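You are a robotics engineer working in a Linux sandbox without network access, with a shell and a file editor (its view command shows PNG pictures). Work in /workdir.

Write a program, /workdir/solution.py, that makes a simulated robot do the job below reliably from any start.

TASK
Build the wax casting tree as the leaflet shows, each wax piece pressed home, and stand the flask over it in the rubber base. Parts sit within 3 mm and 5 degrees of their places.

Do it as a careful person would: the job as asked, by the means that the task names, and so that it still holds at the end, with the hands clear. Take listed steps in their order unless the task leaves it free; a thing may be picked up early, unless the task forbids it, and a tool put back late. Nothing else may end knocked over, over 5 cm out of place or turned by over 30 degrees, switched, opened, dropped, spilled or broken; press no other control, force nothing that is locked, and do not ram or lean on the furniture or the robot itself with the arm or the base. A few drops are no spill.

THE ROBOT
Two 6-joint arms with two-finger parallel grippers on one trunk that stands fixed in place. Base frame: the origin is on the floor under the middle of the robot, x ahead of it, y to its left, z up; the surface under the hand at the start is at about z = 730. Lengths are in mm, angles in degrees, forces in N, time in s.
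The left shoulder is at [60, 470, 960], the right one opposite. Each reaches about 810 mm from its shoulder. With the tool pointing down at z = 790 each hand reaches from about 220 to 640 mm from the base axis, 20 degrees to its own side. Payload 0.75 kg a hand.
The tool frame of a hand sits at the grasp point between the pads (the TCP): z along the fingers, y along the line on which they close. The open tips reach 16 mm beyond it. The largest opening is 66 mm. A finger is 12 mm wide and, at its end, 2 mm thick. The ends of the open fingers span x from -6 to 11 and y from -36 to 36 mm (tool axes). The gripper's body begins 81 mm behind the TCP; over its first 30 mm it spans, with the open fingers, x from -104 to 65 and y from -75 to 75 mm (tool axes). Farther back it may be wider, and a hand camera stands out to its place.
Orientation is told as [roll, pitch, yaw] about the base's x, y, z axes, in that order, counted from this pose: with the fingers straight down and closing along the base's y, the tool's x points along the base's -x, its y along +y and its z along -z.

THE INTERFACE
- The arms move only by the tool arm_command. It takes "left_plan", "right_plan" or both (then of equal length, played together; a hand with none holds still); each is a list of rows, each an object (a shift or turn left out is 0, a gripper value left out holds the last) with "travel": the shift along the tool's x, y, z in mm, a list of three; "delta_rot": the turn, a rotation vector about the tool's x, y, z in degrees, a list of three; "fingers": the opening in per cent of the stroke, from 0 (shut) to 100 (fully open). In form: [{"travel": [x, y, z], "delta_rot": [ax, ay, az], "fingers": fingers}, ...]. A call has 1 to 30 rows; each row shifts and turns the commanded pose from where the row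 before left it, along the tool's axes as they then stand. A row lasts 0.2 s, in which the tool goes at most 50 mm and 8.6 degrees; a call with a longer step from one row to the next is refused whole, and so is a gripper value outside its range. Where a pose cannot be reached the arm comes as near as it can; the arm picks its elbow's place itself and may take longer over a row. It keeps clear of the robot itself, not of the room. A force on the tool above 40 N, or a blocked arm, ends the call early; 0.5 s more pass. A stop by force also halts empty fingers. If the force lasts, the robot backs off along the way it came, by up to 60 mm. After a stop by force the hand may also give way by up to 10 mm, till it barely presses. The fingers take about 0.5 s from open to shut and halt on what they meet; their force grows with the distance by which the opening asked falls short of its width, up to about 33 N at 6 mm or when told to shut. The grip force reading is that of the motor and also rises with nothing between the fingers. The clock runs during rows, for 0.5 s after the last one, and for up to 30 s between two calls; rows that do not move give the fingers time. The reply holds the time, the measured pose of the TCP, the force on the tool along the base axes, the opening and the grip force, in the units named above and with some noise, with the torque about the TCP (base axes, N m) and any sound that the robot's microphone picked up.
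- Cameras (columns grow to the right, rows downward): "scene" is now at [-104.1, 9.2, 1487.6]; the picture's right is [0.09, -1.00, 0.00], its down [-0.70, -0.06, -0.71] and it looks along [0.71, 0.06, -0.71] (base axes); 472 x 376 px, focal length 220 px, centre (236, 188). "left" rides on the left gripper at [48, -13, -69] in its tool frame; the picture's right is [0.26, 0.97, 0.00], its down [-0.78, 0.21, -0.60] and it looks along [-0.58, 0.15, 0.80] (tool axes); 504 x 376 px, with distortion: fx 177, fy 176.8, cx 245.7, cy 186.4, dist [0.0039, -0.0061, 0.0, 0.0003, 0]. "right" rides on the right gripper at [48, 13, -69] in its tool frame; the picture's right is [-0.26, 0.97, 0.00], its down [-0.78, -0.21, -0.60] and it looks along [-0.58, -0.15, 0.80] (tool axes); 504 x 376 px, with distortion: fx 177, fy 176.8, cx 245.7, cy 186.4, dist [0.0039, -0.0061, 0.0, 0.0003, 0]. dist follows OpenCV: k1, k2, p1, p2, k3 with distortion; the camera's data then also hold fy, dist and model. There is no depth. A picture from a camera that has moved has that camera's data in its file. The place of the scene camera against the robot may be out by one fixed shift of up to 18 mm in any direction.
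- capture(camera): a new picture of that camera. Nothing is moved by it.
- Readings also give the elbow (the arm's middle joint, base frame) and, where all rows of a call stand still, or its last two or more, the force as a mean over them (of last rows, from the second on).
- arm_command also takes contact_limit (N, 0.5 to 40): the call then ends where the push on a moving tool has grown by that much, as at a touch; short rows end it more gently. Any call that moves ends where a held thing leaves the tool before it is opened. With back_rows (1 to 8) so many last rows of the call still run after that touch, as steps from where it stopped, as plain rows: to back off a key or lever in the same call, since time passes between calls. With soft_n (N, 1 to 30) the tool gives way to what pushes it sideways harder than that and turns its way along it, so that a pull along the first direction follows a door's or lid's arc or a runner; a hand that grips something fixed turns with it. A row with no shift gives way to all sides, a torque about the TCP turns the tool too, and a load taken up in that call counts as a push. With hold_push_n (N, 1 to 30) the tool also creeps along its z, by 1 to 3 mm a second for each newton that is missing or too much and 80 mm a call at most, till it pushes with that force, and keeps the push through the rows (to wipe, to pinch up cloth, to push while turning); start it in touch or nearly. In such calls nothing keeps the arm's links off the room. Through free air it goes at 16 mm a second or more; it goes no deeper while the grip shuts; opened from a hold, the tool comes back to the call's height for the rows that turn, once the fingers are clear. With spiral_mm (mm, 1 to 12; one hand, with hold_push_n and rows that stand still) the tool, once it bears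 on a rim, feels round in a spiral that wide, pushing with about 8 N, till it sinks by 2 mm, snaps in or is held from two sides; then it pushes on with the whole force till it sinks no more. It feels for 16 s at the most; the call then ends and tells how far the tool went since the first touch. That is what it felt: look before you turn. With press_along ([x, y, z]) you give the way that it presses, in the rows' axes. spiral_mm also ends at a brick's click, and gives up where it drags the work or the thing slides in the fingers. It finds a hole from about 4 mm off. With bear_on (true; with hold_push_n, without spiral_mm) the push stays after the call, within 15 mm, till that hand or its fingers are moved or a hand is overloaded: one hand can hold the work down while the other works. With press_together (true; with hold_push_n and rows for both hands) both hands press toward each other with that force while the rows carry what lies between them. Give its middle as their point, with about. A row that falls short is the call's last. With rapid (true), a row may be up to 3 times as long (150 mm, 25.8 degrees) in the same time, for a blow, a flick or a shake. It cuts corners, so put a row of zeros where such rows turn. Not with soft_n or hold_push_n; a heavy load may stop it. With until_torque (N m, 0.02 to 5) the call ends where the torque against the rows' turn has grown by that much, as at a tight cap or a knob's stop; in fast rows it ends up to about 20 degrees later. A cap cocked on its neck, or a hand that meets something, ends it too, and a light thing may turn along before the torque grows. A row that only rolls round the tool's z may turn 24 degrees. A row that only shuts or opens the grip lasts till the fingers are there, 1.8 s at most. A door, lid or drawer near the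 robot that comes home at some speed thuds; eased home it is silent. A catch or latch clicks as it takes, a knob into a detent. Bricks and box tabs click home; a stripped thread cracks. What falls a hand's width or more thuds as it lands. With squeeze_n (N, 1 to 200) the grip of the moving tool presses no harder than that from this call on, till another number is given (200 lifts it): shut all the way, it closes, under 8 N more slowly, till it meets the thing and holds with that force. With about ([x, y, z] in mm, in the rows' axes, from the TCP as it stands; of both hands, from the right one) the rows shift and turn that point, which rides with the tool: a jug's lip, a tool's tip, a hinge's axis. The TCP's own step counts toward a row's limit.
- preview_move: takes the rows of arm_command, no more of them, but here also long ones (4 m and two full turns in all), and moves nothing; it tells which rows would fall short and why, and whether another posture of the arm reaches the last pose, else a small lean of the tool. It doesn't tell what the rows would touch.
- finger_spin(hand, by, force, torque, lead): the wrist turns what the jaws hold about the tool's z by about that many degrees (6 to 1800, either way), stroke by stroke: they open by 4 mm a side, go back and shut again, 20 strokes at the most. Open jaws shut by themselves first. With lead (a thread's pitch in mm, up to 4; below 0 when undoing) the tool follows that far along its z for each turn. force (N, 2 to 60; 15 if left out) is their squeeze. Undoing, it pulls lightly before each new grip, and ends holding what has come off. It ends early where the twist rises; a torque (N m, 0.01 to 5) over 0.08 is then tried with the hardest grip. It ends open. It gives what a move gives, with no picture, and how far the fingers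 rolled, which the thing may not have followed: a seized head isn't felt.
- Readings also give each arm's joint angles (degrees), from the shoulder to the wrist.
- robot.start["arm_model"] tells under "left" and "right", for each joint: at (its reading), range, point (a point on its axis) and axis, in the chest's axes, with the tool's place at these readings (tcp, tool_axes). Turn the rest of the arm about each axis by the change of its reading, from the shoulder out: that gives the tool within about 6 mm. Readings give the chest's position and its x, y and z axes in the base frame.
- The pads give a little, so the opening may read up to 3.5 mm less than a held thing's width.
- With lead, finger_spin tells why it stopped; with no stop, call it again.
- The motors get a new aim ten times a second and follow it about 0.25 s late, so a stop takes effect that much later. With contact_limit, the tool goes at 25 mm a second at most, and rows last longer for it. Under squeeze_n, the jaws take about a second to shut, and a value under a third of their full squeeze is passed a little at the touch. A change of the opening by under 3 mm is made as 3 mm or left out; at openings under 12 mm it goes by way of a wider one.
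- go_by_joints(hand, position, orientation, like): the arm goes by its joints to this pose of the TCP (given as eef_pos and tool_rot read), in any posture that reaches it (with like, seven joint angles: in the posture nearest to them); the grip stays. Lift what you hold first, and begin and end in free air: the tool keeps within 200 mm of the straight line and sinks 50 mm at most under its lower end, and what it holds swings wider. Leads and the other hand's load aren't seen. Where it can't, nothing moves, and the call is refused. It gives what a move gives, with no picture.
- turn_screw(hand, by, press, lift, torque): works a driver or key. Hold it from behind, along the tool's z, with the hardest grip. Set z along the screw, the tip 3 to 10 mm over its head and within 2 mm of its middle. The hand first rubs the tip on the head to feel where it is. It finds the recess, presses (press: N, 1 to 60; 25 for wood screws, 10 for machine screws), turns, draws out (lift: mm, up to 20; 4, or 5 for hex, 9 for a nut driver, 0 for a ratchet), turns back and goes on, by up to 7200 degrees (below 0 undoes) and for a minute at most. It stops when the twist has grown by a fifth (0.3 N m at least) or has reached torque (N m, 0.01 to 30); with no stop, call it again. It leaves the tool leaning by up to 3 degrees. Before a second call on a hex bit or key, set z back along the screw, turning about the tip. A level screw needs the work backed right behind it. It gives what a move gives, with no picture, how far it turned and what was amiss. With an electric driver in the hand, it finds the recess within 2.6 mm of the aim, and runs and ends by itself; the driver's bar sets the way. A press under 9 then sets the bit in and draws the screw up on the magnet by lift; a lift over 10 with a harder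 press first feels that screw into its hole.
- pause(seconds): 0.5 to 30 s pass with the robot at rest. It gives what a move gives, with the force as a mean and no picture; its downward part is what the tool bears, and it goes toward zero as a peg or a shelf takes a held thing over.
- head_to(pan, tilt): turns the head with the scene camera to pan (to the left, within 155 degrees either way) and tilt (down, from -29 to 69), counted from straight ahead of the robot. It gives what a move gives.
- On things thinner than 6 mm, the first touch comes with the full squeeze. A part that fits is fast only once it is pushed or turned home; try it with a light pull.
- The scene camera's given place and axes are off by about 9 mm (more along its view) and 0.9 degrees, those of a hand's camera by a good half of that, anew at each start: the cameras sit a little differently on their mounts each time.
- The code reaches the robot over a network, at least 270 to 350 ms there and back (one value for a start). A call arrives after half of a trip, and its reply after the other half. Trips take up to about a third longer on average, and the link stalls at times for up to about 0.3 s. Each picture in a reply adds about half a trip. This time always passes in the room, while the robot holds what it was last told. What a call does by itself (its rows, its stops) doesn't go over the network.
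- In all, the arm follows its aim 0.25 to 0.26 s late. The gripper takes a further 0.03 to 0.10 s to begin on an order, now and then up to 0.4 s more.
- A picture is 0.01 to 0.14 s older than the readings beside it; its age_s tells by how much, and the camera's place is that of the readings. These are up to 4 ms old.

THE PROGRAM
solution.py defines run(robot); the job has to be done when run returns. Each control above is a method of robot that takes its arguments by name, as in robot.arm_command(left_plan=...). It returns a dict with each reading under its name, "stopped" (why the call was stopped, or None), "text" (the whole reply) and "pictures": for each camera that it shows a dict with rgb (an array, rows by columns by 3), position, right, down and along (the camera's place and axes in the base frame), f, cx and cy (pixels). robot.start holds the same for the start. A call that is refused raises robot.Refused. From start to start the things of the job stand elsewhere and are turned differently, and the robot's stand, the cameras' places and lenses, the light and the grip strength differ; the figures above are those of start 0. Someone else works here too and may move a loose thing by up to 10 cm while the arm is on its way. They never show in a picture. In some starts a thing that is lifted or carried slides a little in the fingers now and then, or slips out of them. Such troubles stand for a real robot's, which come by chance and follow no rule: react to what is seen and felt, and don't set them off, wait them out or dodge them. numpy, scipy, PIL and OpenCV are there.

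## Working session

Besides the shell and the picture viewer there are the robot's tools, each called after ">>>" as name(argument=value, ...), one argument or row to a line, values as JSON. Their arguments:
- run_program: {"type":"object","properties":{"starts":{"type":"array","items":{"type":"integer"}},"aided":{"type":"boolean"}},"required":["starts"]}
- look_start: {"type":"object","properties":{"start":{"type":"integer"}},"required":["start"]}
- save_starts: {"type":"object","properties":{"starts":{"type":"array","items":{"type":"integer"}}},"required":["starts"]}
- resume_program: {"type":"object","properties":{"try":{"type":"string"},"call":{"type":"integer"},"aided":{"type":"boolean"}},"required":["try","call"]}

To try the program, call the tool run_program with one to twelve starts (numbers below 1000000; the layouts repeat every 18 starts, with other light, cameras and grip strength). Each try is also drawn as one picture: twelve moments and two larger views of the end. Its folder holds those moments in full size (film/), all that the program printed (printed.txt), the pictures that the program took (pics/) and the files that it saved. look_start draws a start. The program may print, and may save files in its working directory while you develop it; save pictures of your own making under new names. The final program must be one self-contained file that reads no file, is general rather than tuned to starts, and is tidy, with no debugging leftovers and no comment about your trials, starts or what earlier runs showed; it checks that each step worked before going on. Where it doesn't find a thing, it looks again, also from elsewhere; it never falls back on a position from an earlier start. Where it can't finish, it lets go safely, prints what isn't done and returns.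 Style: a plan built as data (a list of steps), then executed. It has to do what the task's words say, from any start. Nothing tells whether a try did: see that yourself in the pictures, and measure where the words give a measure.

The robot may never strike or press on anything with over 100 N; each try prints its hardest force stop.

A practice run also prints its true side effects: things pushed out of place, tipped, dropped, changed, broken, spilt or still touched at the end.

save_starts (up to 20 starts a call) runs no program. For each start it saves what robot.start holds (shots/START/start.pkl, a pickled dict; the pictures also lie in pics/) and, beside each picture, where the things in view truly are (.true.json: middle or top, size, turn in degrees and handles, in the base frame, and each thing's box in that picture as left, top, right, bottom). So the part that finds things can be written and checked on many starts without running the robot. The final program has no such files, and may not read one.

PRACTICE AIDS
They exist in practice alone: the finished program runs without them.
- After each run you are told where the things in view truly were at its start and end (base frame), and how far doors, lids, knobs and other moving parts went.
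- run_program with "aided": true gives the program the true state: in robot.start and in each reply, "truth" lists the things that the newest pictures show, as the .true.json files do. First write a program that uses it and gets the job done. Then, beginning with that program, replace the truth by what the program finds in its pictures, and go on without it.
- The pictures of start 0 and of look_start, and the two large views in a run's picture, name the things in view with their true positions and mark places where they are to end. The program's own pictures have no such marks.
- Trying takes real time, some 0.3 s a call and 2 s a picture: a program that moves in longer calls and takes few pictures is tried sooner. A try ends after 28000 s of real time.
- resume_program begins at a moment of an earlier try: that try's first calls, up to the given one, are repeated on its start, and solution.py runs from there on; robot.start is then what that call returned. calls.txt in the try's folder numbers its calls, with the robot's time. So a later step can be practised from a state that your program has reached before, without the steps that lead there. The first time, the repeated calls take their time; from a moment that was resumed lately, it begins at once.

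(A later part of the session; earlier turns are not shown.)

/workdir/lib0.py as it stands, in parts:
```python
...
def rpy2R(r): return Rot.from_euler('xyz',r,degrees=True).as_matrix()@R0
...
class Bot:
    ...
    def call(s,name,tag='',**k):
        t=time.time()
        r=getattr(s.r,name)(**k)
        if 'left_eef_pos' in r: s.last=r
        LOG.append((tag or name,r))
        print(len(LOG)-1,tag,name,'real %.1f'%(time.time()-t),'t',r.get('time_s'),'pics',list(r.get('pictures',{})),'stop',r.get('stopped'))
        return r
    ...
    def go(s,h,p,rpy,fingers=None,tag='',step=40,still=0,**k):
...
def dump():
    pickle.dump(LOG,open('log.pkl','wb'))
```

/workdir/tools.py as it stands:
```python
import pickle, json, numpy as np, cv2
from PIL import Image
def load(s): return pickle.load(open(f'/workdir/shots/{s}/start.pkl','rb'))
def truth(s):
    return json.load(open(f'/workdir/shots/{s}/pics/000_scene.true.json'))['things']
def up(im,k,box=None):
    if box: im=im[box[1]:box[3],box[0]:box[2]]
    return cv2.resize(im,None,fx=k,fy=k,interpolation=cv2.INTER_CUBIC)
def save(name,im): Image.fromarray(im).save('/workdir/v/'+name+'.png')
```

View /workdir/runs/003_start0/film.png

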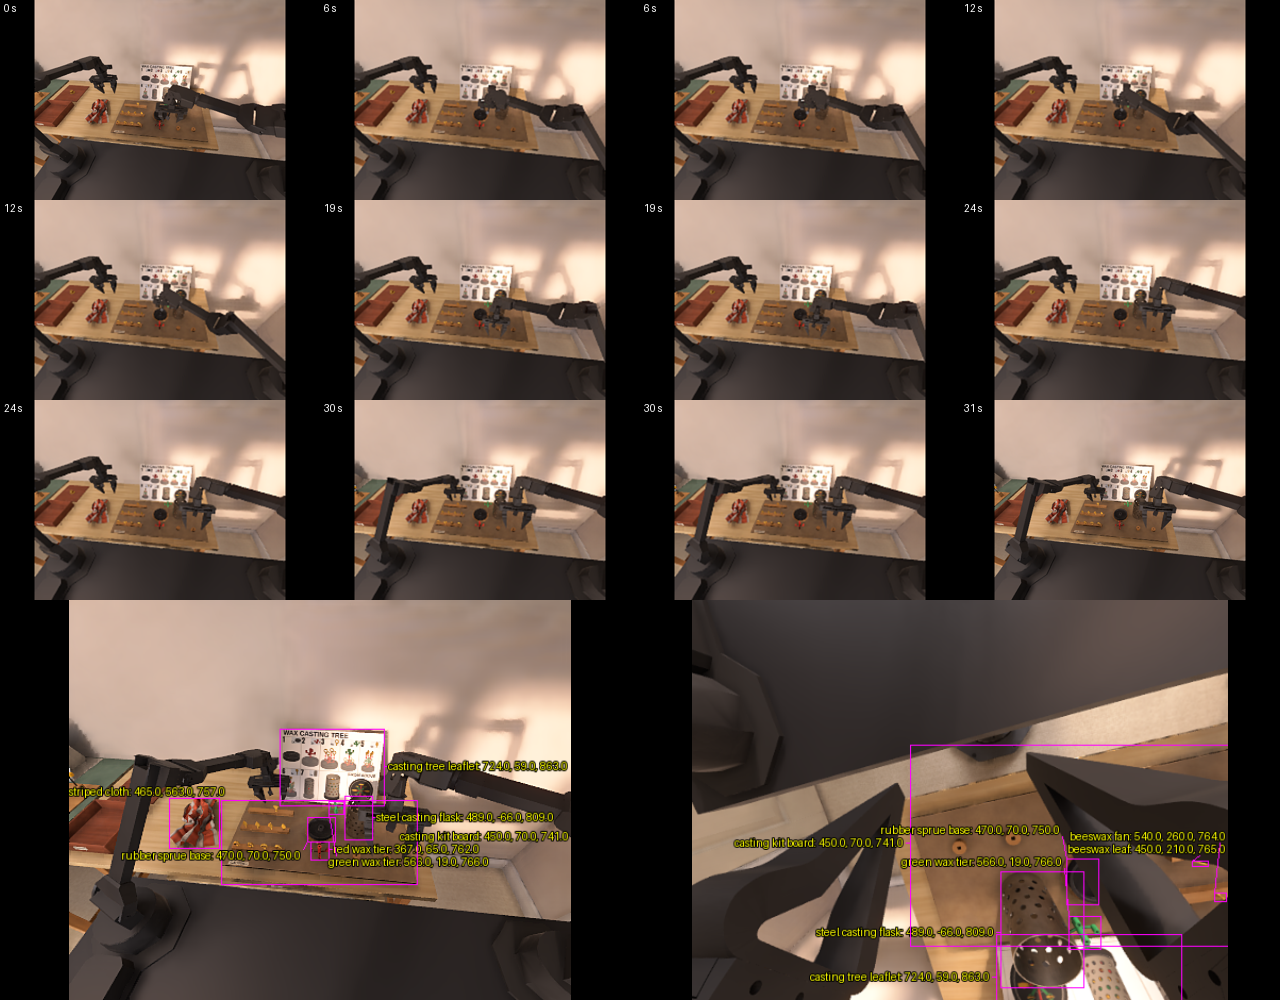

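```bash
cd /workdir; cat >> tools.py <<'EOF'
def rot(im): return np.ascontiguousarray(im[::-1,::-1])
def rd(p): return np.array(Image.open(p).convert('RGB'))
def grid(ims,n):
    h=max(i.shape[0] for i in ims); w=max(i.shape[1] for i in ims)
    ims=[np.pad(i,((0,h-i.shape[0]),(0,w-i.shape[1]),(0,0))) for i in ims]
    while len(ims)%n: ims.append(np.zeros_like(ims[0]))
    return np.vstack([np.hstack(ims[i:i+n]) for i in range(0,len(ims),n)])
EOF
python3 -c "
from tools import *
d='runs/003_start0/pics/'
save('a',grid([up(rot(rd(d+n+'.png')),1.5) for n in ['027_left','029_left','032_left','011_right']],2))
"
```

```text
(no output)
```

View /workdir/v/a.png

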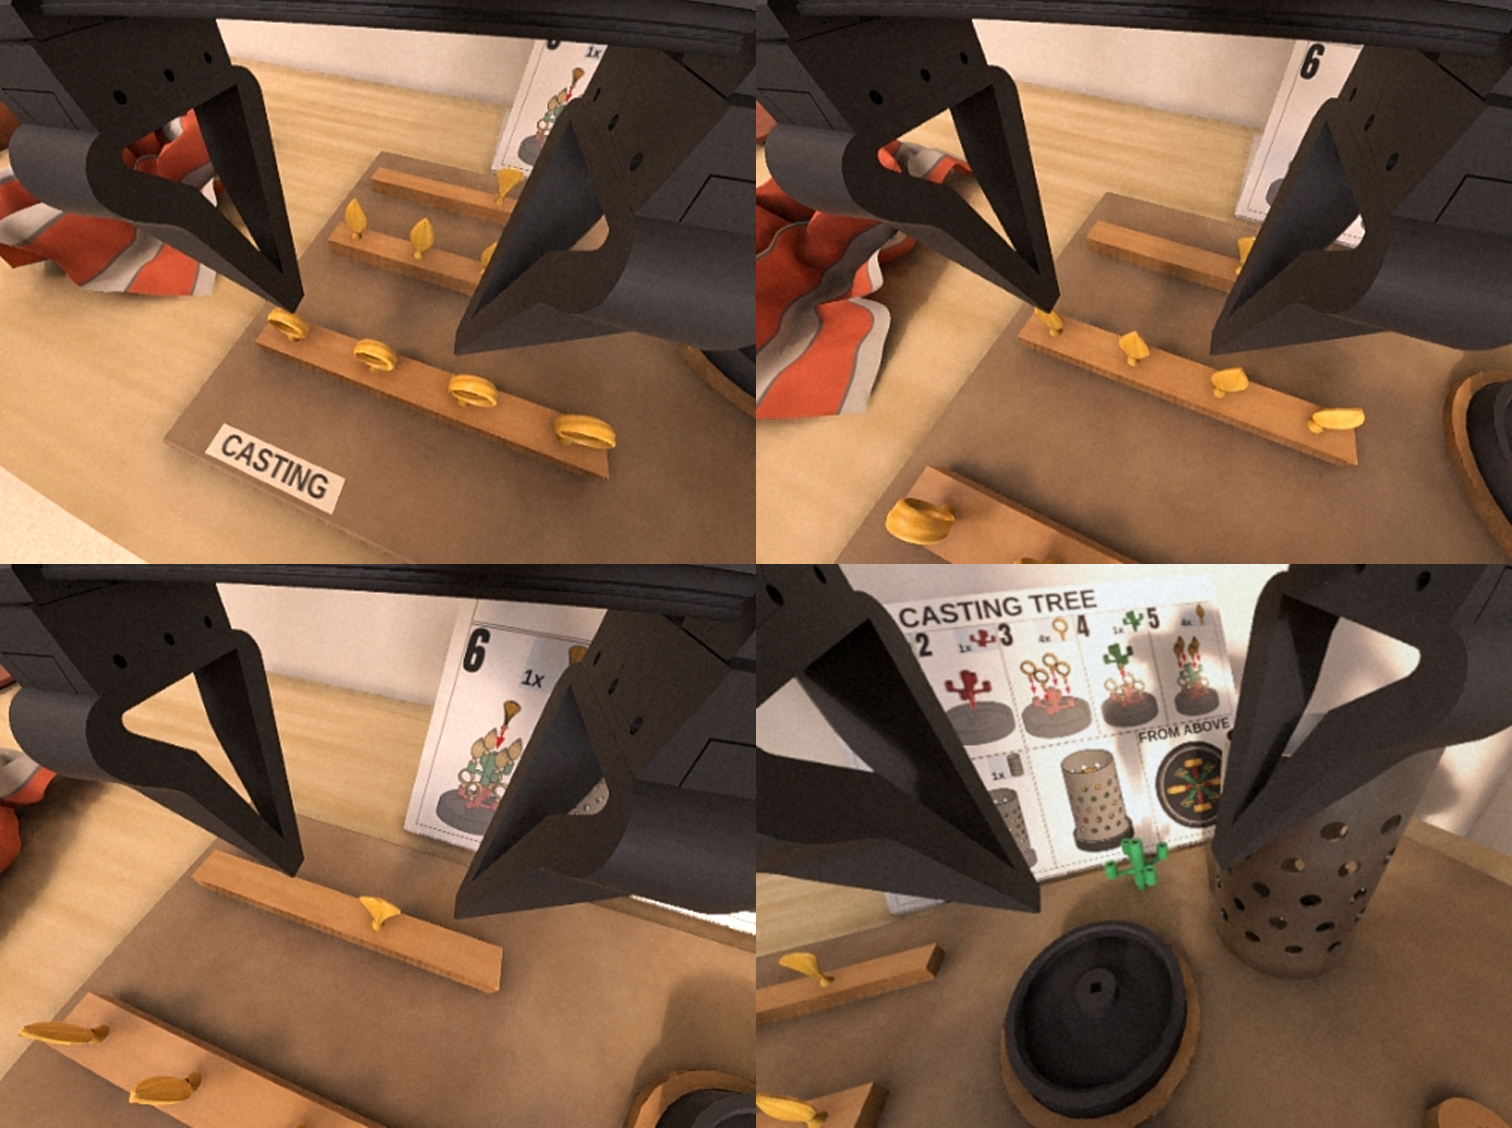

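```bash
cd /workdir; cat > kin.py <<'EOF'
import numpy as np
from scipy.spatial.transform import Rotation as Rot
def rv2R(v): return Rot.from_rotvec(v).as_matrix()
class Arm:
    J=[0,1,3,4,5,6]
    def __init__(s,m,chest=(0,0,960)):
        s.at=np.array(m['at'])[s.J]; s.rng=np.array(m['range'])[s.J]
        s.pt=np.array(m['point'])[s.J]+chest; s.ax=np.array(m['axis'])[s.J]
        s.ax/=np.linalg.norm(s.ax,axis=1)[:,None]
        s.tcp=np.array(m['tcp'])+chest; s.R=Rot.from_matrix(np.array(m['tool_axes']).T).as_matrix()
    def fk(s,q,full=False):
        R=np.eye(3);t=np.zeros(3);P=[];A=[]
        for p,a,d in zip(s.pt,s.ax,np.radians(np.asarray(q)-s.at)):
            P.append(R@p+t);A.append(R@a)
            Q=rv2R(a*d); t=t+R@(p-Q@p); R=R@Q
        if full: return R@s.tcp+t,R@s.R,np.array(P),np.array(A)
        return R@s.tcp+t,R@s.R
    def ik(s,p,R,q0=None,n=40):
        q=np.array(s.at if q0 is None else q0,float)
        for i in range(n):
            t,Q,P,A=s.fk(q,True)
            e=np.r_[p-t,200*Rot.from_matrix(R@Q.T).as_rotvec()]
            if np.linalg.norm(e)<.05: break
            J=np.vstack([np.cross(A,t-P).T,200*A.T])
            d=J.T@np.linalg.solve(J@J.T+25*np.eye(6),e)
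            d*=min(1,.4/np.abs(d).max())
            q=np.clip(q+np.degrees(d),s.rng[:,0],s.rng[:,1]); q[2]=max(q[2],13)
        return q,np.linalg.norm(e)
EOF
python3 -c "
from tools import *
from kin import *
from lib0 import *
L=pickle.load(open('runs/003_start0/log.pkl','rb'))
for h in ['left','right']:
    a=Arm(L[0][1]['arm_model'][h])
    for tag,r in L[::2]:
        if 'left_eef_pos' in r:
            q=np.array(r[h+'_joint angles'])[a.J]; p,R=a.fk(q)
            print(h,q,(p-r[h+'_eef_pos']).round(1),np.degrees(Rot.from_matrix(R@rpy2R(r[h+'_tool_rot']).T).as_rotvec()).round(1))
a=Arm(L[0][1]['arm_model']['left'])
for p,r in [([600,180,930],[0,-45,0]),([630,100,930],[0,-45,-20]),([620,40,900],[0,-50,-30]),([600,-10,850],[0,-50,-35]),([600,-40,830],[0,-60,-35]),([640,200,830],[0,-40,0]),([640,140,830],[0,-40,0])]:
    q,e=a.ik(np.array(p,float),rpy2R(r));print(p,r,q.round(),round(e,1))
print(L[3][1]['truth'][1:5])
"
```

```text
left [12.   6.  95.8  0.1 79.  11.9] [-0.1 -0.2 -0.5] [-0.   0.1 -0. ]
left [11.9  6.  95.8  0.2 79.  11.9] [ 0.1  0.1 -0.5] [-0.   0.1 -0. ]
left [11.9  6.  95.8  0.2 79.  11.9] [ 0.1  0.  -0.5] [-0.   0.1 -0. ]
left [11.9  6.  95.8  0.2 79.  11.9] [ 0.2 -0.2 -0.5] [-0. -0. -0.]
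left [11.9  6.  95.8  0.2 79.  11.9] [ 0.2 -0.1 -0.5] [-0. -0. -0.]
left [ 27.7  14.6 121.5  -0.3  43.1  27.8] [-0.   0.1 -0.2] [ 0.  -0.1 -0.1]
left [ 22.3  25.1 103.1   0.   51.3  22.3] [-0.3 -0.  -0.3] [ 0.   0.1 -0.1]
left [23.4 42.2 71.5  0.  65.9 23.4] [0.4 0.5 0.4] [-0.1 -0.  -0.1]
right [63.8 35.4 58.4  0.1 86.9 63.5] [-0.3  0.2 -0.3] [0.  0.1 0. ]
right [ 55.6  56.4  12.9   0.2 110.2  55.7] [-0.2  0.2  0.1] [ 0.  -0.1  0. ]
right [ 55.3  57.6  12.9  -3.  107.6  54.3] [-0.1  0.2  0.1] [0.1 0.  0. ]
right [56.8 42.4 71.5 21.9 81.8 50.8] [ 0.1 -0.3 -0.3] [-0.   0.  -0.1]
right [55.9 42.4 69.  21.7 85.7 51.2] [ 0.3 -0.3 -0.3] [-0. -0. -0.]
right [54.8 17.3 80.4 21.6 98.6 55.3] [ 0.1 -0.2 -0.2] [-0.1  0.   0. ]
right [54.8 17.2 80.3 21.6 98.6 55.3] [0.1 0.2 0.1] [ 0.  -0.1  0.1]
right [54.8 17.1 80.3 21.6 98.6 55.3] [-0.2 -0.1  0.2] [ 0. -0.  0.]
[600, 180, 930] [0, -45, 0] [ 36.  33.  78. -42.  38.  63.] 0.0
[630, 100, 930] [0, -45, -20] [ 36.  44.  59. -20.  35.  28.] 0.0
[620, 40, 900] [0, -50, -30] [ 40.  49.  57. -17.  26.  22.] 0.0
[600, -10, 850] [0, -50, -35] [ 43.  58.  50. -16.  23.  21.] 0.0
[600, -40, 830] [0, -60, -35] [ 46.  63.  49. -49.  13.  54.] 0.0
[640, 200, 830] [0, -40, 0] [ 31.  47.  70. -38.  33.  58.] 0.0
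[640, 140, 830] [0, -40, 0] [ 36.  54.  56. -35.  41.  57.] 0.0
[{'name': 'red wax tier', 'centre': [367.0, 65.0, 762.0], 'size': [64.0, 64.0, 46.0], 'yaw': -173.0, 'tilt': 0, 'foot_top_z': [739.0, 784.0]}, {'name': 'green wax tier', 'centre': [566.0, 19.0, 766.0], 'size': [46.0, 46.0, 54.0], 'yaw': 56.0, 'tilt': 0, 'foot_top_z': [739.0, 792.0]}, {'name': 'beeswax ring', 'centre': [360.0, 360.0, 762.0], 'size': [22.0, 7.0, 36.0], 'yaw': -90.0, 'tilt': 0, 'foot_top_z': [744.0, 780.0]}, {'name': 'beeswax ring', 'centre': [360.0, 310.0, 762.0], 'size': [22.0, 7.0, 36.0], 'yaw': -90.0, 'tilt': 0, 'foot_top_z': [744.0, 780.0]}]
```

```bash
cd /workdir; cat > e2.py <<'EOF'
def lean(az,th,yaw):
    a=np.radians(az)
    return rv2R(np.radians(th)*np.array([np.sin(a),-np.cos(a),0]))@rpy2R([0,0,yaw])
def run(robot):
    b=Bot(robot)
    A={h:Arm(robot.start['arm_model'][h]) for h in ('left','right')}
    def see(h,p,R,cap=True,**k):
        p=np.array(p,float)
        q,e=A[h].ik(p,R,np.array(b.last[h+'_joint angles'])[Arm.J])
        if e>1: print('unreach',p,e); return
        b.go(h,p,R,still=2,**k)
        if cap: b.call('capture',camera=h)
    print(robot.preview_move(right_plan=[{'travel':[0,0,1]}])['text'])
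    see('right',[480,-290,950],lean(0,20,0))
    see('right',[590,-290,815],lean(0,35,0))
    see('right',[605,-290,805],lean(0,35,0))
    see('right',[620,-290,920],lean(0,40,0))
    see('right',[640,-290,910],lean(0,40,0))
    see('right',[640,-210,910],lean(0,40,0))
    see('right',[640,-130,910],lean(10,45,10))
    see('right',[635,-50,910],lean(25,55,25))
    see('right',[600,-130,830],lean(10,45,10))
    see('right',[600,-40,830],lean(25,50,25))
    see('right',[590,10,830],lean(30,55,30))
    see('right',[520,-210,880],lean(20,20,20),False)
    for z in (830,810): see('right',[570,-210,z],lean(20,15,20))
    see('right',[560,-215,800],lean(20,40,20))
    see('right',[565,-215,795],lean(-10,40,-10))
    see('right',[560,-230,800],lean(50,40,50))
    see('right',[520,-250,860],lean(20,10,20),False)
    see('right',[470,-130,800],lean(40,10,40))
    see('right',[470,-130,785],lean(40,0,40))
    see('right',[460,-140,790],lean(60,35,60))
    see('right',[460,-330,860],lean(20,0,20),False)
    see('right',[441,-370,810],lean(0,0,0))
    see('right',[455,-370,810],lean(180,25,0))
    see('right',[425,-370,795],lean(0,35,0))
    see('right',[430,-380,795],lean(45,35,45))
    see('right',[430,-360,795],lean(-45,45,-45))
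    see('right',[430,-370,850],lean(0,0,0))
    p,R=b.cmd['right']
    for d in ([1,0,0],[-1,0,0],[0,1,0],[0,-1,0],[0,0,1],[0,0,-1]):
        for i in range(6):
            p=p+np.array(d)*1.5; b.go('right',p,R)
    dump()
EOF
cat lib0.py kin.py e2.py > solution.py
```

```text
(no output)
```

>>> run_program(
  starts=[15],
  aided=true,
)

```text
start 15: the program ran to its end; ended at 103 s after 88 calls; force stops 0; side effects: sprue base tipped; picture: runs/004_start15/film.png
truly, at the start (base frame, mm): steel casting flask middle [337.0, -150.0, 809.0], turned -25.0 degrees; red wax tier middle [441.0, -370.0, 762.0], turned 153.0 degrees; green wax tier middle [577.0, -210.0, 766.0], turned 137.0 degrees; beeswax ring middle [360.0, 160.0, 762.0], turned -90.0 degrees; beeswax ring middle [360.0, 110.0, 762.0], turned -90.0 degrees; beeswax ring middle [360.0, 60.0, 762.0], turned -90.0 degrees; beeswax ring middle [360.0, 10.0, 762.0], turned -90.0 degrees; beeswax leaf middle [450.0, 160.0, 765.0], turned -90.0 degrees; beeswax leaf middle [450.0, 110.0, 765.0], turned -90.0 degrees; beeswax leaf middle [450.0, 60.0, 765.0], turned -90.0 degrees; beeswax fan middle [540.0, 60.0, 764.0], turned -90.0 degrees; rubber sprue base middle [470.0, -130.0, 750.0], turned -90.0 degrees; casting kit board middle [450.0, -130.0, 741.0], turned -90.0 degrees; striped cloth middle [465.0, 363.0, 757.0], its own corners [[564.0, 411.0, 748.0], [596.0, 366.0, 744.0], [375.0, 245.0, 730.0], [369.0, 414.0, 730.0]], 29% lying open; casting tree leaflet middle [728.0, -130.0, 863.0], turned -90.0 degrees
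truly, at the end (base frame, mm): steel casting flask middle [338.0, -151.0, 809.0], turned -23.0 degrees; red wax tier middle [441.0, -370.0, 762.0], turned 153.0 degrees; green wax tier middle [568.0, -213.0, 757.0], turned 152.0 degrees; beeswax ring middle [360.0, 160.0, 762.0], turned -90.0 degrees; beeswax ring middle [360.0, 110.0, 762.0], turned -90.0 degrees; beeswax ring middle [360.0, 60.0, 762.0], turned -90.0 degrees; beeswax ring middle [360.0, 10.0, 762.0], turned -90.0 degrees; beeswax leaf middle [450.0, 160.0, 765.0], turned -90.0 degrees; beeswax leaf middle [450.0, 110.0, 765.0], turned -90.0 degrees; beeswax leaf middle [450.0, 60.0, 765.0], turned -90.0 degrees; beeswax fan middle [540.0, 60.0, 764.0], turned -90.0 degrees; rubber sprue base middle [419.0, -238.0, 755.0], turned 43.0 degrees; casting kit board middle [450.0, -130.0, 741.0], turned -90.0 degrees; striped cloth middle [465.0, 363.0, 757.0], its own corners [[564.0, 411.0, 748.0], [596.0, 366.0, 744.0], [375.0, 245.0, 730.0], [369.0, 414.0, 730.0]], 29% lying open; casting tree leaflet middle [728.0, -130.0, 863.0], turned -90.0 degrees
cs [] stop None
   cmd [ 430.  -365.5  850. ] [0. 0. 0.] err [-42.8  69.5   1. ] [ 3.5  3.7 -3.4] F [1.1, 0.7, -1.3] gap 65.9
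73  arm_command real 0.5 t 88.5 pics [] stop None
   cmd [ 430. -367.  850.] [0. 0. 0.] err [-42.6  70.5   1. ] [ 3.5  3.7 -3.4] F [4.6, 2.9, 0.3] gap 65.9
74  arm_command real 0.5 t 89.5 pics [] stop None
   cmd [ 430.  -368.5  850. ] [0. 0. 0.] err [-42.1  70.2   0.5] [ 3.5  3.8 -3.3] F [7.6, 4.2, 0.2] gap 65.9
75  arm_command real 0.5 t 90.5 pics [] stop None
   cmd [ 430. -370.  850.] [0. 0. 0.] err [-42.   69.8   0.3] [ 3.5  3.8 -3.4] F [8.8, 4.1, 0.1] gap 65.9
76  arm_command real 0.4 t 91.5 pics [] stop None
   cmd [ 430.  -370.   851.5] [0. 0. 0.] err [-42.5  69.5  -1.6] [ 3.4  3.9 -3.4] F [8.4, 4.7, -1.2] gap 65.9
77  arm_command real 0.6 t 92.5 pics [] stop None
   cmd [ 430. -370.  853.] [0. 0. 0.] err [-42.7  69.2  -2.9] [ 3.4  3.9 -3.4] F [3.2, 2.4, -3.0] gap 65.9
78  arm_command real 0.5 t 93.5 pics [] stop None
   cmd [ 430.  -370.   854.5] [0. 0. 0.] err [-43.2  68.9  -4.2] [ 3.4  4.1 -3.4] F [3.7, 2.2, -4.3] gap 65.9
79  arm_command real 0.5 t 94.5 pics [] stop None
   cmd [ 430. -370.  856.] [0. 0. 0.] err [-43.8  68.2  -5.7] [ 3.2  4.4 -3.4] F [2.9, 2.9, -6.1] gap 65.9
80  arm_command real 0.5 t 95.6 pics [] stop None
   cmd [ 430.  -370.   857.5] [0. 0. 0.] err [-44.2  68.   -6.9] [ 3.2  4.5 -3.4] F [3.1, 2.7, -6.6] gap 65.9
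81  arm_command real 0.5 t 96.6 pics [] stop None
   cmd [ 430. -370.  859.] [0. 0. 0.] err [-45.   67.6  -8. ] [ 3.1  4.7 -3.5] F [2.3, 1.6, -7.6] gap 65.9
82  arm_command real 0.6 t 97.6 pics [] stop None
   cmd [ 430.  -370.   857.5] [0. 0. 0.] err [-44.8  67.6  -6.3] [ 3.1  4.7 -3.5] F [3.5, 2.0, -6.5] gap 65.9
83  arm_command real 0.6 t 98.6 pics [] stop None
   cmd [ 430. -370.  856.] [0. 0. 0.] err [-44.7  67.7  -4.6] [ 3.1  4.6 -3.5] F [4.8, 3.0, -3.5] gap 65.9
84  arm_command real 0.5 t 99.6 pics [] stop None
   cmd [ 430.  -370.   854.5] [0. 0. 0.] err [-43.9  68.1  -3. ] [ 3.2  4.4 -3.5] F [4.7, 2.6, -1.7] gap 65.9
85  arm_command real 0.4 t 100.6 pics [] stop None
   cmd [ 430. -370.  853.] [0. 0. 0.] err [-43.4  68.2  -1.5] [ 3.3  4.2 -3.5] F [6.0, 3.2, -1.8] gap 65.9
86  arm_command real 0.4 t 101.6 pics [] stop None
   cmd [ 430.  -370.   851.5] [0. 0. 0.] err [-42.1  68.7  -0.1] [ 3.5  3.9 -3.5] F [7.3, 2.3, 0.2] gap 65.9
87  arm_command real 0.4 t 102.6 pics [] stop None
   cmd [ 430. -370.  850.] [0. 0. 0.] err [-41.9  68.7   1.3] [ 3.5  3.8 -3.5] F [3.1, 1.8, 0.9] gap 65.9
```

```bash
cd /workdir; grep -v capture runs/004_start15/printed.txt | head -80 | cut -c1-150 | grep -v "stop None"; python3 -c "
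from tools import *
L=pickle.load(open('runs/004_start15/log.pkl','rb'))
ims=[rot(r['pictures']['right']['rgb']) for t,r in L[1:] if r['pictures']]
print(len(ims))
save('a',grid([up(i,1.5,(85,0,420,280)) for i in ims[:9]],3))
for i,(t,r) in enumerate(L):
    for l in r['text'].split('\n'):
        if not any(l.startswith(k) for k in ('left_','right_','time','chest','head','right joints allow','taken')): print(i,l)
"
```

```text
every row is in reach
   cmd [ 480. -290.  950.] [  0. -20.   0.] err [ -0.9   1.7 -10. ] [-0.2  1.6  0. ] F [13.4, 7.1, 0.4] gap 65.9
   cmd [ 590. -290.  815.] [  0. -35.   0.] err [-3.6  1.7  1.7] [ 0.4  0.3 -0.2] F [-11.3, -5.1, 4.2] gap 65.9
   cmd [ 605. -290.  805.] [  0. -35.   0.] err [-2.8  2.2  1.5] [ 0.7  0.1 -0.1] F [-12.9, -5.5, 3.4] gap 65.9
   cmd [ 620. -290.  920.] [  0. -40.   0.] err [ -4.9   0.6 -22.5] [-0.2  2.3 -0. ] F [-0.1, 1.1, -7.5] gap 65.9
   cmd [ 640. -290.  910.] [  0. -40.   0.] err [-2.7  1.8  2.5] [0.8 0.1 0. ] F [-15.3, -4.9, 0.7] gap 65.9
   cmd [ 640. -210.  910.] [  0. -40.   0.] err [-1.4 -1.   4. ] [0.8 0.2 0. ] F [-15.2, -9.1, -0.6] gap 65.9
   cmd [ 640. -130.  910.] [  0. -45.  10.] err [-1.4 -3.5  2.7] [ 0.1  0.5 -0.4] F [-15.6, -11.8, 0.7] gap 65.9
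   cmd [635. -50. 910.] [ -0. -55.  25.] err [ 0.7 -3.2  2.2] [ 0.1  0.5 -0.5] F [-14.7, -12.8, 2.7] gap 65.9
   cmd [ 600. -130.  830.] [  0. -45.  10.] err [ -2.1  -0.4 -20.4] [-0.7  1.4  0.2] F [14.4, 10.7, -8.3] gap 65.9
   cmd [600. -40. 830.] [  0. -50.  25.] err [ 0.1 -1.7  3. ] [ 0.2  0.3 -0.7] F [-10.9, -11.4, 5.4] gap 65.9
   cmd [590.  10. 830.] [  0. -55.  30.] err [ 0.  -1.6  3.4] [-0.1  0.4 -0.4] F [-10.8, -12.3, 7.0] gap 65.9
   cmd [ 520. -210.  880.] [ -0. -20.  20.] err [ -1.6   1.2 -12.5] [-0.3  1.3  0.2] F [13.4, 7.9, -4.4] gap 65.9
   cmd [ 570. -210.  830.] [ -0. -15.  20.] err [-1.6  0.7  3.2] [ 0.6  0.  -0.1] F [-15.4, -7.9, 0.9] gap 65.9
   cmd [ 570. -210.  810.] [ -0. -15.  20.] err [0.9 2.2 7.7] [ 0.8 -0.2 -0.1] F [1.0, 0.7, 5.3] gap 65.9
   cmd [ 560. -215.  800.] [  0. -40.  20.] err [ -2.4  -2.1 -14.6] [-0.6  1.6 -0.5] F [9.6, 6.3, -9.0] gap 65.9
   cmd [ 565. -215.  795.] [ -0. -40. -10.] err [-0.8  0.4  4.2] [ 0.8 -0.1  0. ] F [-10.3, -9.0, 4.2] gap 65.9
   cmd [ 560. -230.  800.] [ -0. -40.  50.] err [ -2.2   8.  -14.8] [ -0.9   0.8 -24.9] F [3.7, 2.4, -5.4] gap 65.9
   cmd [ 520. -250.  860.] [  0. -10.  20.] err [-4.  24.9 -6.3] [ -0.1   0.5 -25.3] F [-9.1, -5.7, -2.2] gap 65.9
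   cmd [ 470. -130.  800.] [  0. -10.  40.] err [54.7 35.9  2.5] [  0.7  -0.1 -25.7] F [-17.2, -15.2, 0.7] gap 65.9
   cmd [ 470. -130.  785.] [ 0.  0. 40.] err [54.  38.1  3.4] [  0.4  -0.1 -25.5] F [-22.9, -19.1, 2.0] gap 65.9
   cmd [ 460. -140.  790.] [  0. -35.  60.] err [ 48.7  39.  -16.6] [ -0.9   1.  -25.7] F [11.9, 10.8, -7.1] gap 65.9
   cmd [ 460. -330.  860.] [ 0.  0. 20.] err [-29.9  62.9  -3.2] [  0.5  -0.  -25.2] F [6.8, 3.5, -1.0] gap 65.9
   cmd [ 441. -370.  810.] [0. 0. 0.] err [-48.9  72.8  -7.5] [ -0.3   1.  -25. ] F [9.8, 6.4, -3.6] gap 65.9
   cmd [ 455. -370.  810.] [ 0. 25.  0.] err [-48.5  67.2   1.4] [  0.9  -0.2 -25.5] F [-9.8, -3.1, 1.9] gap 65.9
   cmd [ 425. -370.  795.] [  0. -35.   0.] err [-40.7  82.8   4.5] [  1.5  -0.6 -25.5] F [2.4, 0.5, 4.0] gap 65.9
unreach [ 430. -380.  795.] 170.33252279905756
48  arm_command real 1.2 t 62.2 pics [] stop stopped in row 6 (right hand): the arm was blocked (hand on something outside); the commanded pose is now
   cmd [ 430. -360.  795.] [  0. -45. -45.] err [-41.9  71.1   3.9] [ 3.5  3.  -3.9] F [3.7, 4.7, 0.7] gap 65.9
   cmd [ 430. -370.  850.] [0. 0. 0.] err [-44.4  68.6  -0.2] [ 3.4  3.8 -3.3] F [-7.1, -2.5, -3.0] gap 65.9
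   cmd [ 431.5 -370.   850. ] [0. 0. 0.] err [-44.3  67.7   0.2] [ 3.5  3.6 -3.4] F [-8.1, -2.8, -2.5] gap 65.9
   cmd [ 433. -370.  850.] [0. 0. 0.] err [-44.7  68.4   1.1] [ 3.6  3.5 -3.4] F [-8.7, -3.4, -1.1] gap 65.9
   cmd [ 434.5 -370.   850. ] [0. 0. 0.] err [-44.4  68.4   2.2] [ 3.7  3.3 -3.4] F [-10.5, -4.1, -1.7] gap 65.9
   cmd [ 436. -370.  850.] [0. 0. 0.] err [-44.4  68.4   3.3] [ 3.8  3.2 -3.4] F [-10.8, -4.9, -0.6] gap 65.9
   cmd [ 437.5 -370.   850. ] [0. 0. 0.] err [-44.1  68.1   3.6] [ 3.8  3.1 -3.4] F [-10.9, -4.3, -0.6] gap 65.9
   cmd [ 439. -370.  850.] [0. 0. 0.] err [-43.5  68.7   4.1] [ 3.9  3.1 -3.4] F [-10.8, -4.1, 0.7] gap 65.9
   cmd [ 437.5 -370.   850. ] [0. 0. 0.] err [-41.8  68.8   4.2] [ 3.9  3.1 -3.4] F [-4.1, -1.4, 1.9] gap 65.9
   cmd [ 436. -370.  850.] [0. 0. 0.] err [-40.2  68.8   4.2] [ 3.9  3.1 -3.4] F [-1.0, -1.6, 0.7] gap 65.9
   cmd [ 434.5 -370.   850. ] [0. 0. 0.] err [-38.9  68.8   4.1] [ 3.9  3.1 -3.4] F [5.2, 2.8, 1.8] gap 65.9
   cmd [ 433. -370.  850.] [0. 0. 0.] err [-39.8  68.    2.4] [ 3.7  3.5 -3.4] F [5.9, 2.8, 0.9] gap 65.9
   cmd [ 431.5 -370.   850. ] [0. 0. 0.] err [-40.9  67.9   1.2] [ 3.5  3.8 -3.3] F [8.1, 2.4, 1.1] gap 65.9
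   cmd [ 430. -370.  850.] [0. 0. 0.] err [-40.6  68.3   0.2] [ 3.5  3.8 -3.3] F [8.5, 3.1, -0.1] gap 65.9
24
32 right hand out of reach, approached as far as the arm can: row 6 (row 6: the arm can't take that pose from this posture; short by 2.0 mm and 5.0 degrees)
48 the right wrist leant on something, up to 11 N
48 stops so far: 1
48 stopped in row 6 (right hand): the arm was blocked (hand on something outside); the commanded pose is now the measured one
50 the right wrist leant on something, up to 11 N
50 stops so far: 1
52 stops so far: 1
53 stops so far: 1
54 stops so far: 1
55 stops so far: 1
56 stops so far: 1
57 stops so far: 1
58 stops so far: 1
59 stops so far: 1
60 stops so far: 1
61 stops so far: 1
62 stops so far: 1
63 stops so far: 1
64 stops so far: 1
65 stops so far: 1
66 stops so far: 1
67 stops so far: 1
68 stops so far: 1
69 stops so far: 1
70 stops so far: 1
71 stops so far: 1
72 stops so far: 1
73 stops so far: 1
74 stops so far: 1
75 stops so far: 1
76 stops so far: 1
77 stops so far: 1
78 stops so far: 1
79 stops so far: 1
80 stops so far: 1
81 stops so far: 1
82 stops so far: 1
83 stops so far: 1
84 stops so far: 1
85 stops so far: 1
86 stops so far: 1
87 stops so far: 1
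```

View /workdir/v/a.png

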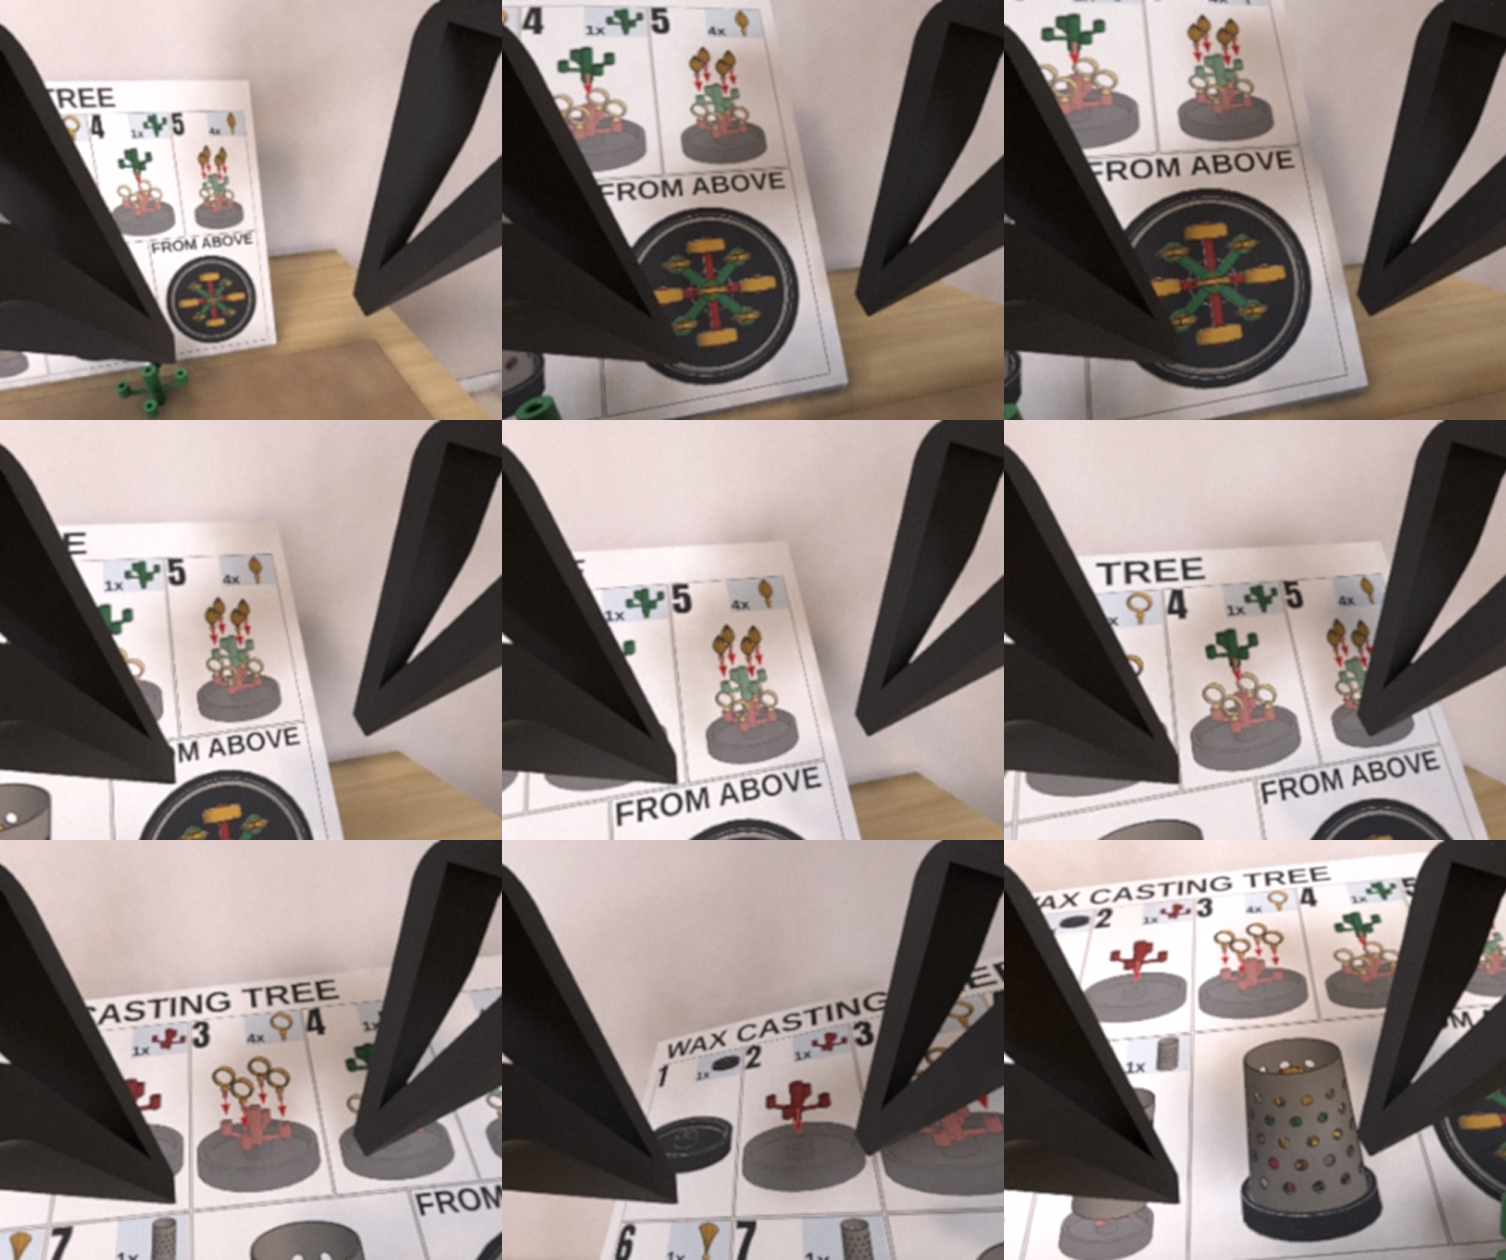

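```bash
cd /workdir; python3 -c "
from tools import *
L=pickle.load(open('runs/004_start15/log.pkl','rb'))
ims=[rot(r['pictures']['right']['rgb']) for t,r in L[1:] if r['pictures']]
save('a',grid([up(ims[2],5,(150,115,305,270)),up(ims[5],6,(150,110,280,240)),up(ims[7],6,(215,130,345,240)),up(ims[6],6,(205,120,335,240))],2))
save('b',grid([up(i,1.5,(85,60,420,376)) for i in ims[9:18]],3))
"
```

```text
(no output)
```

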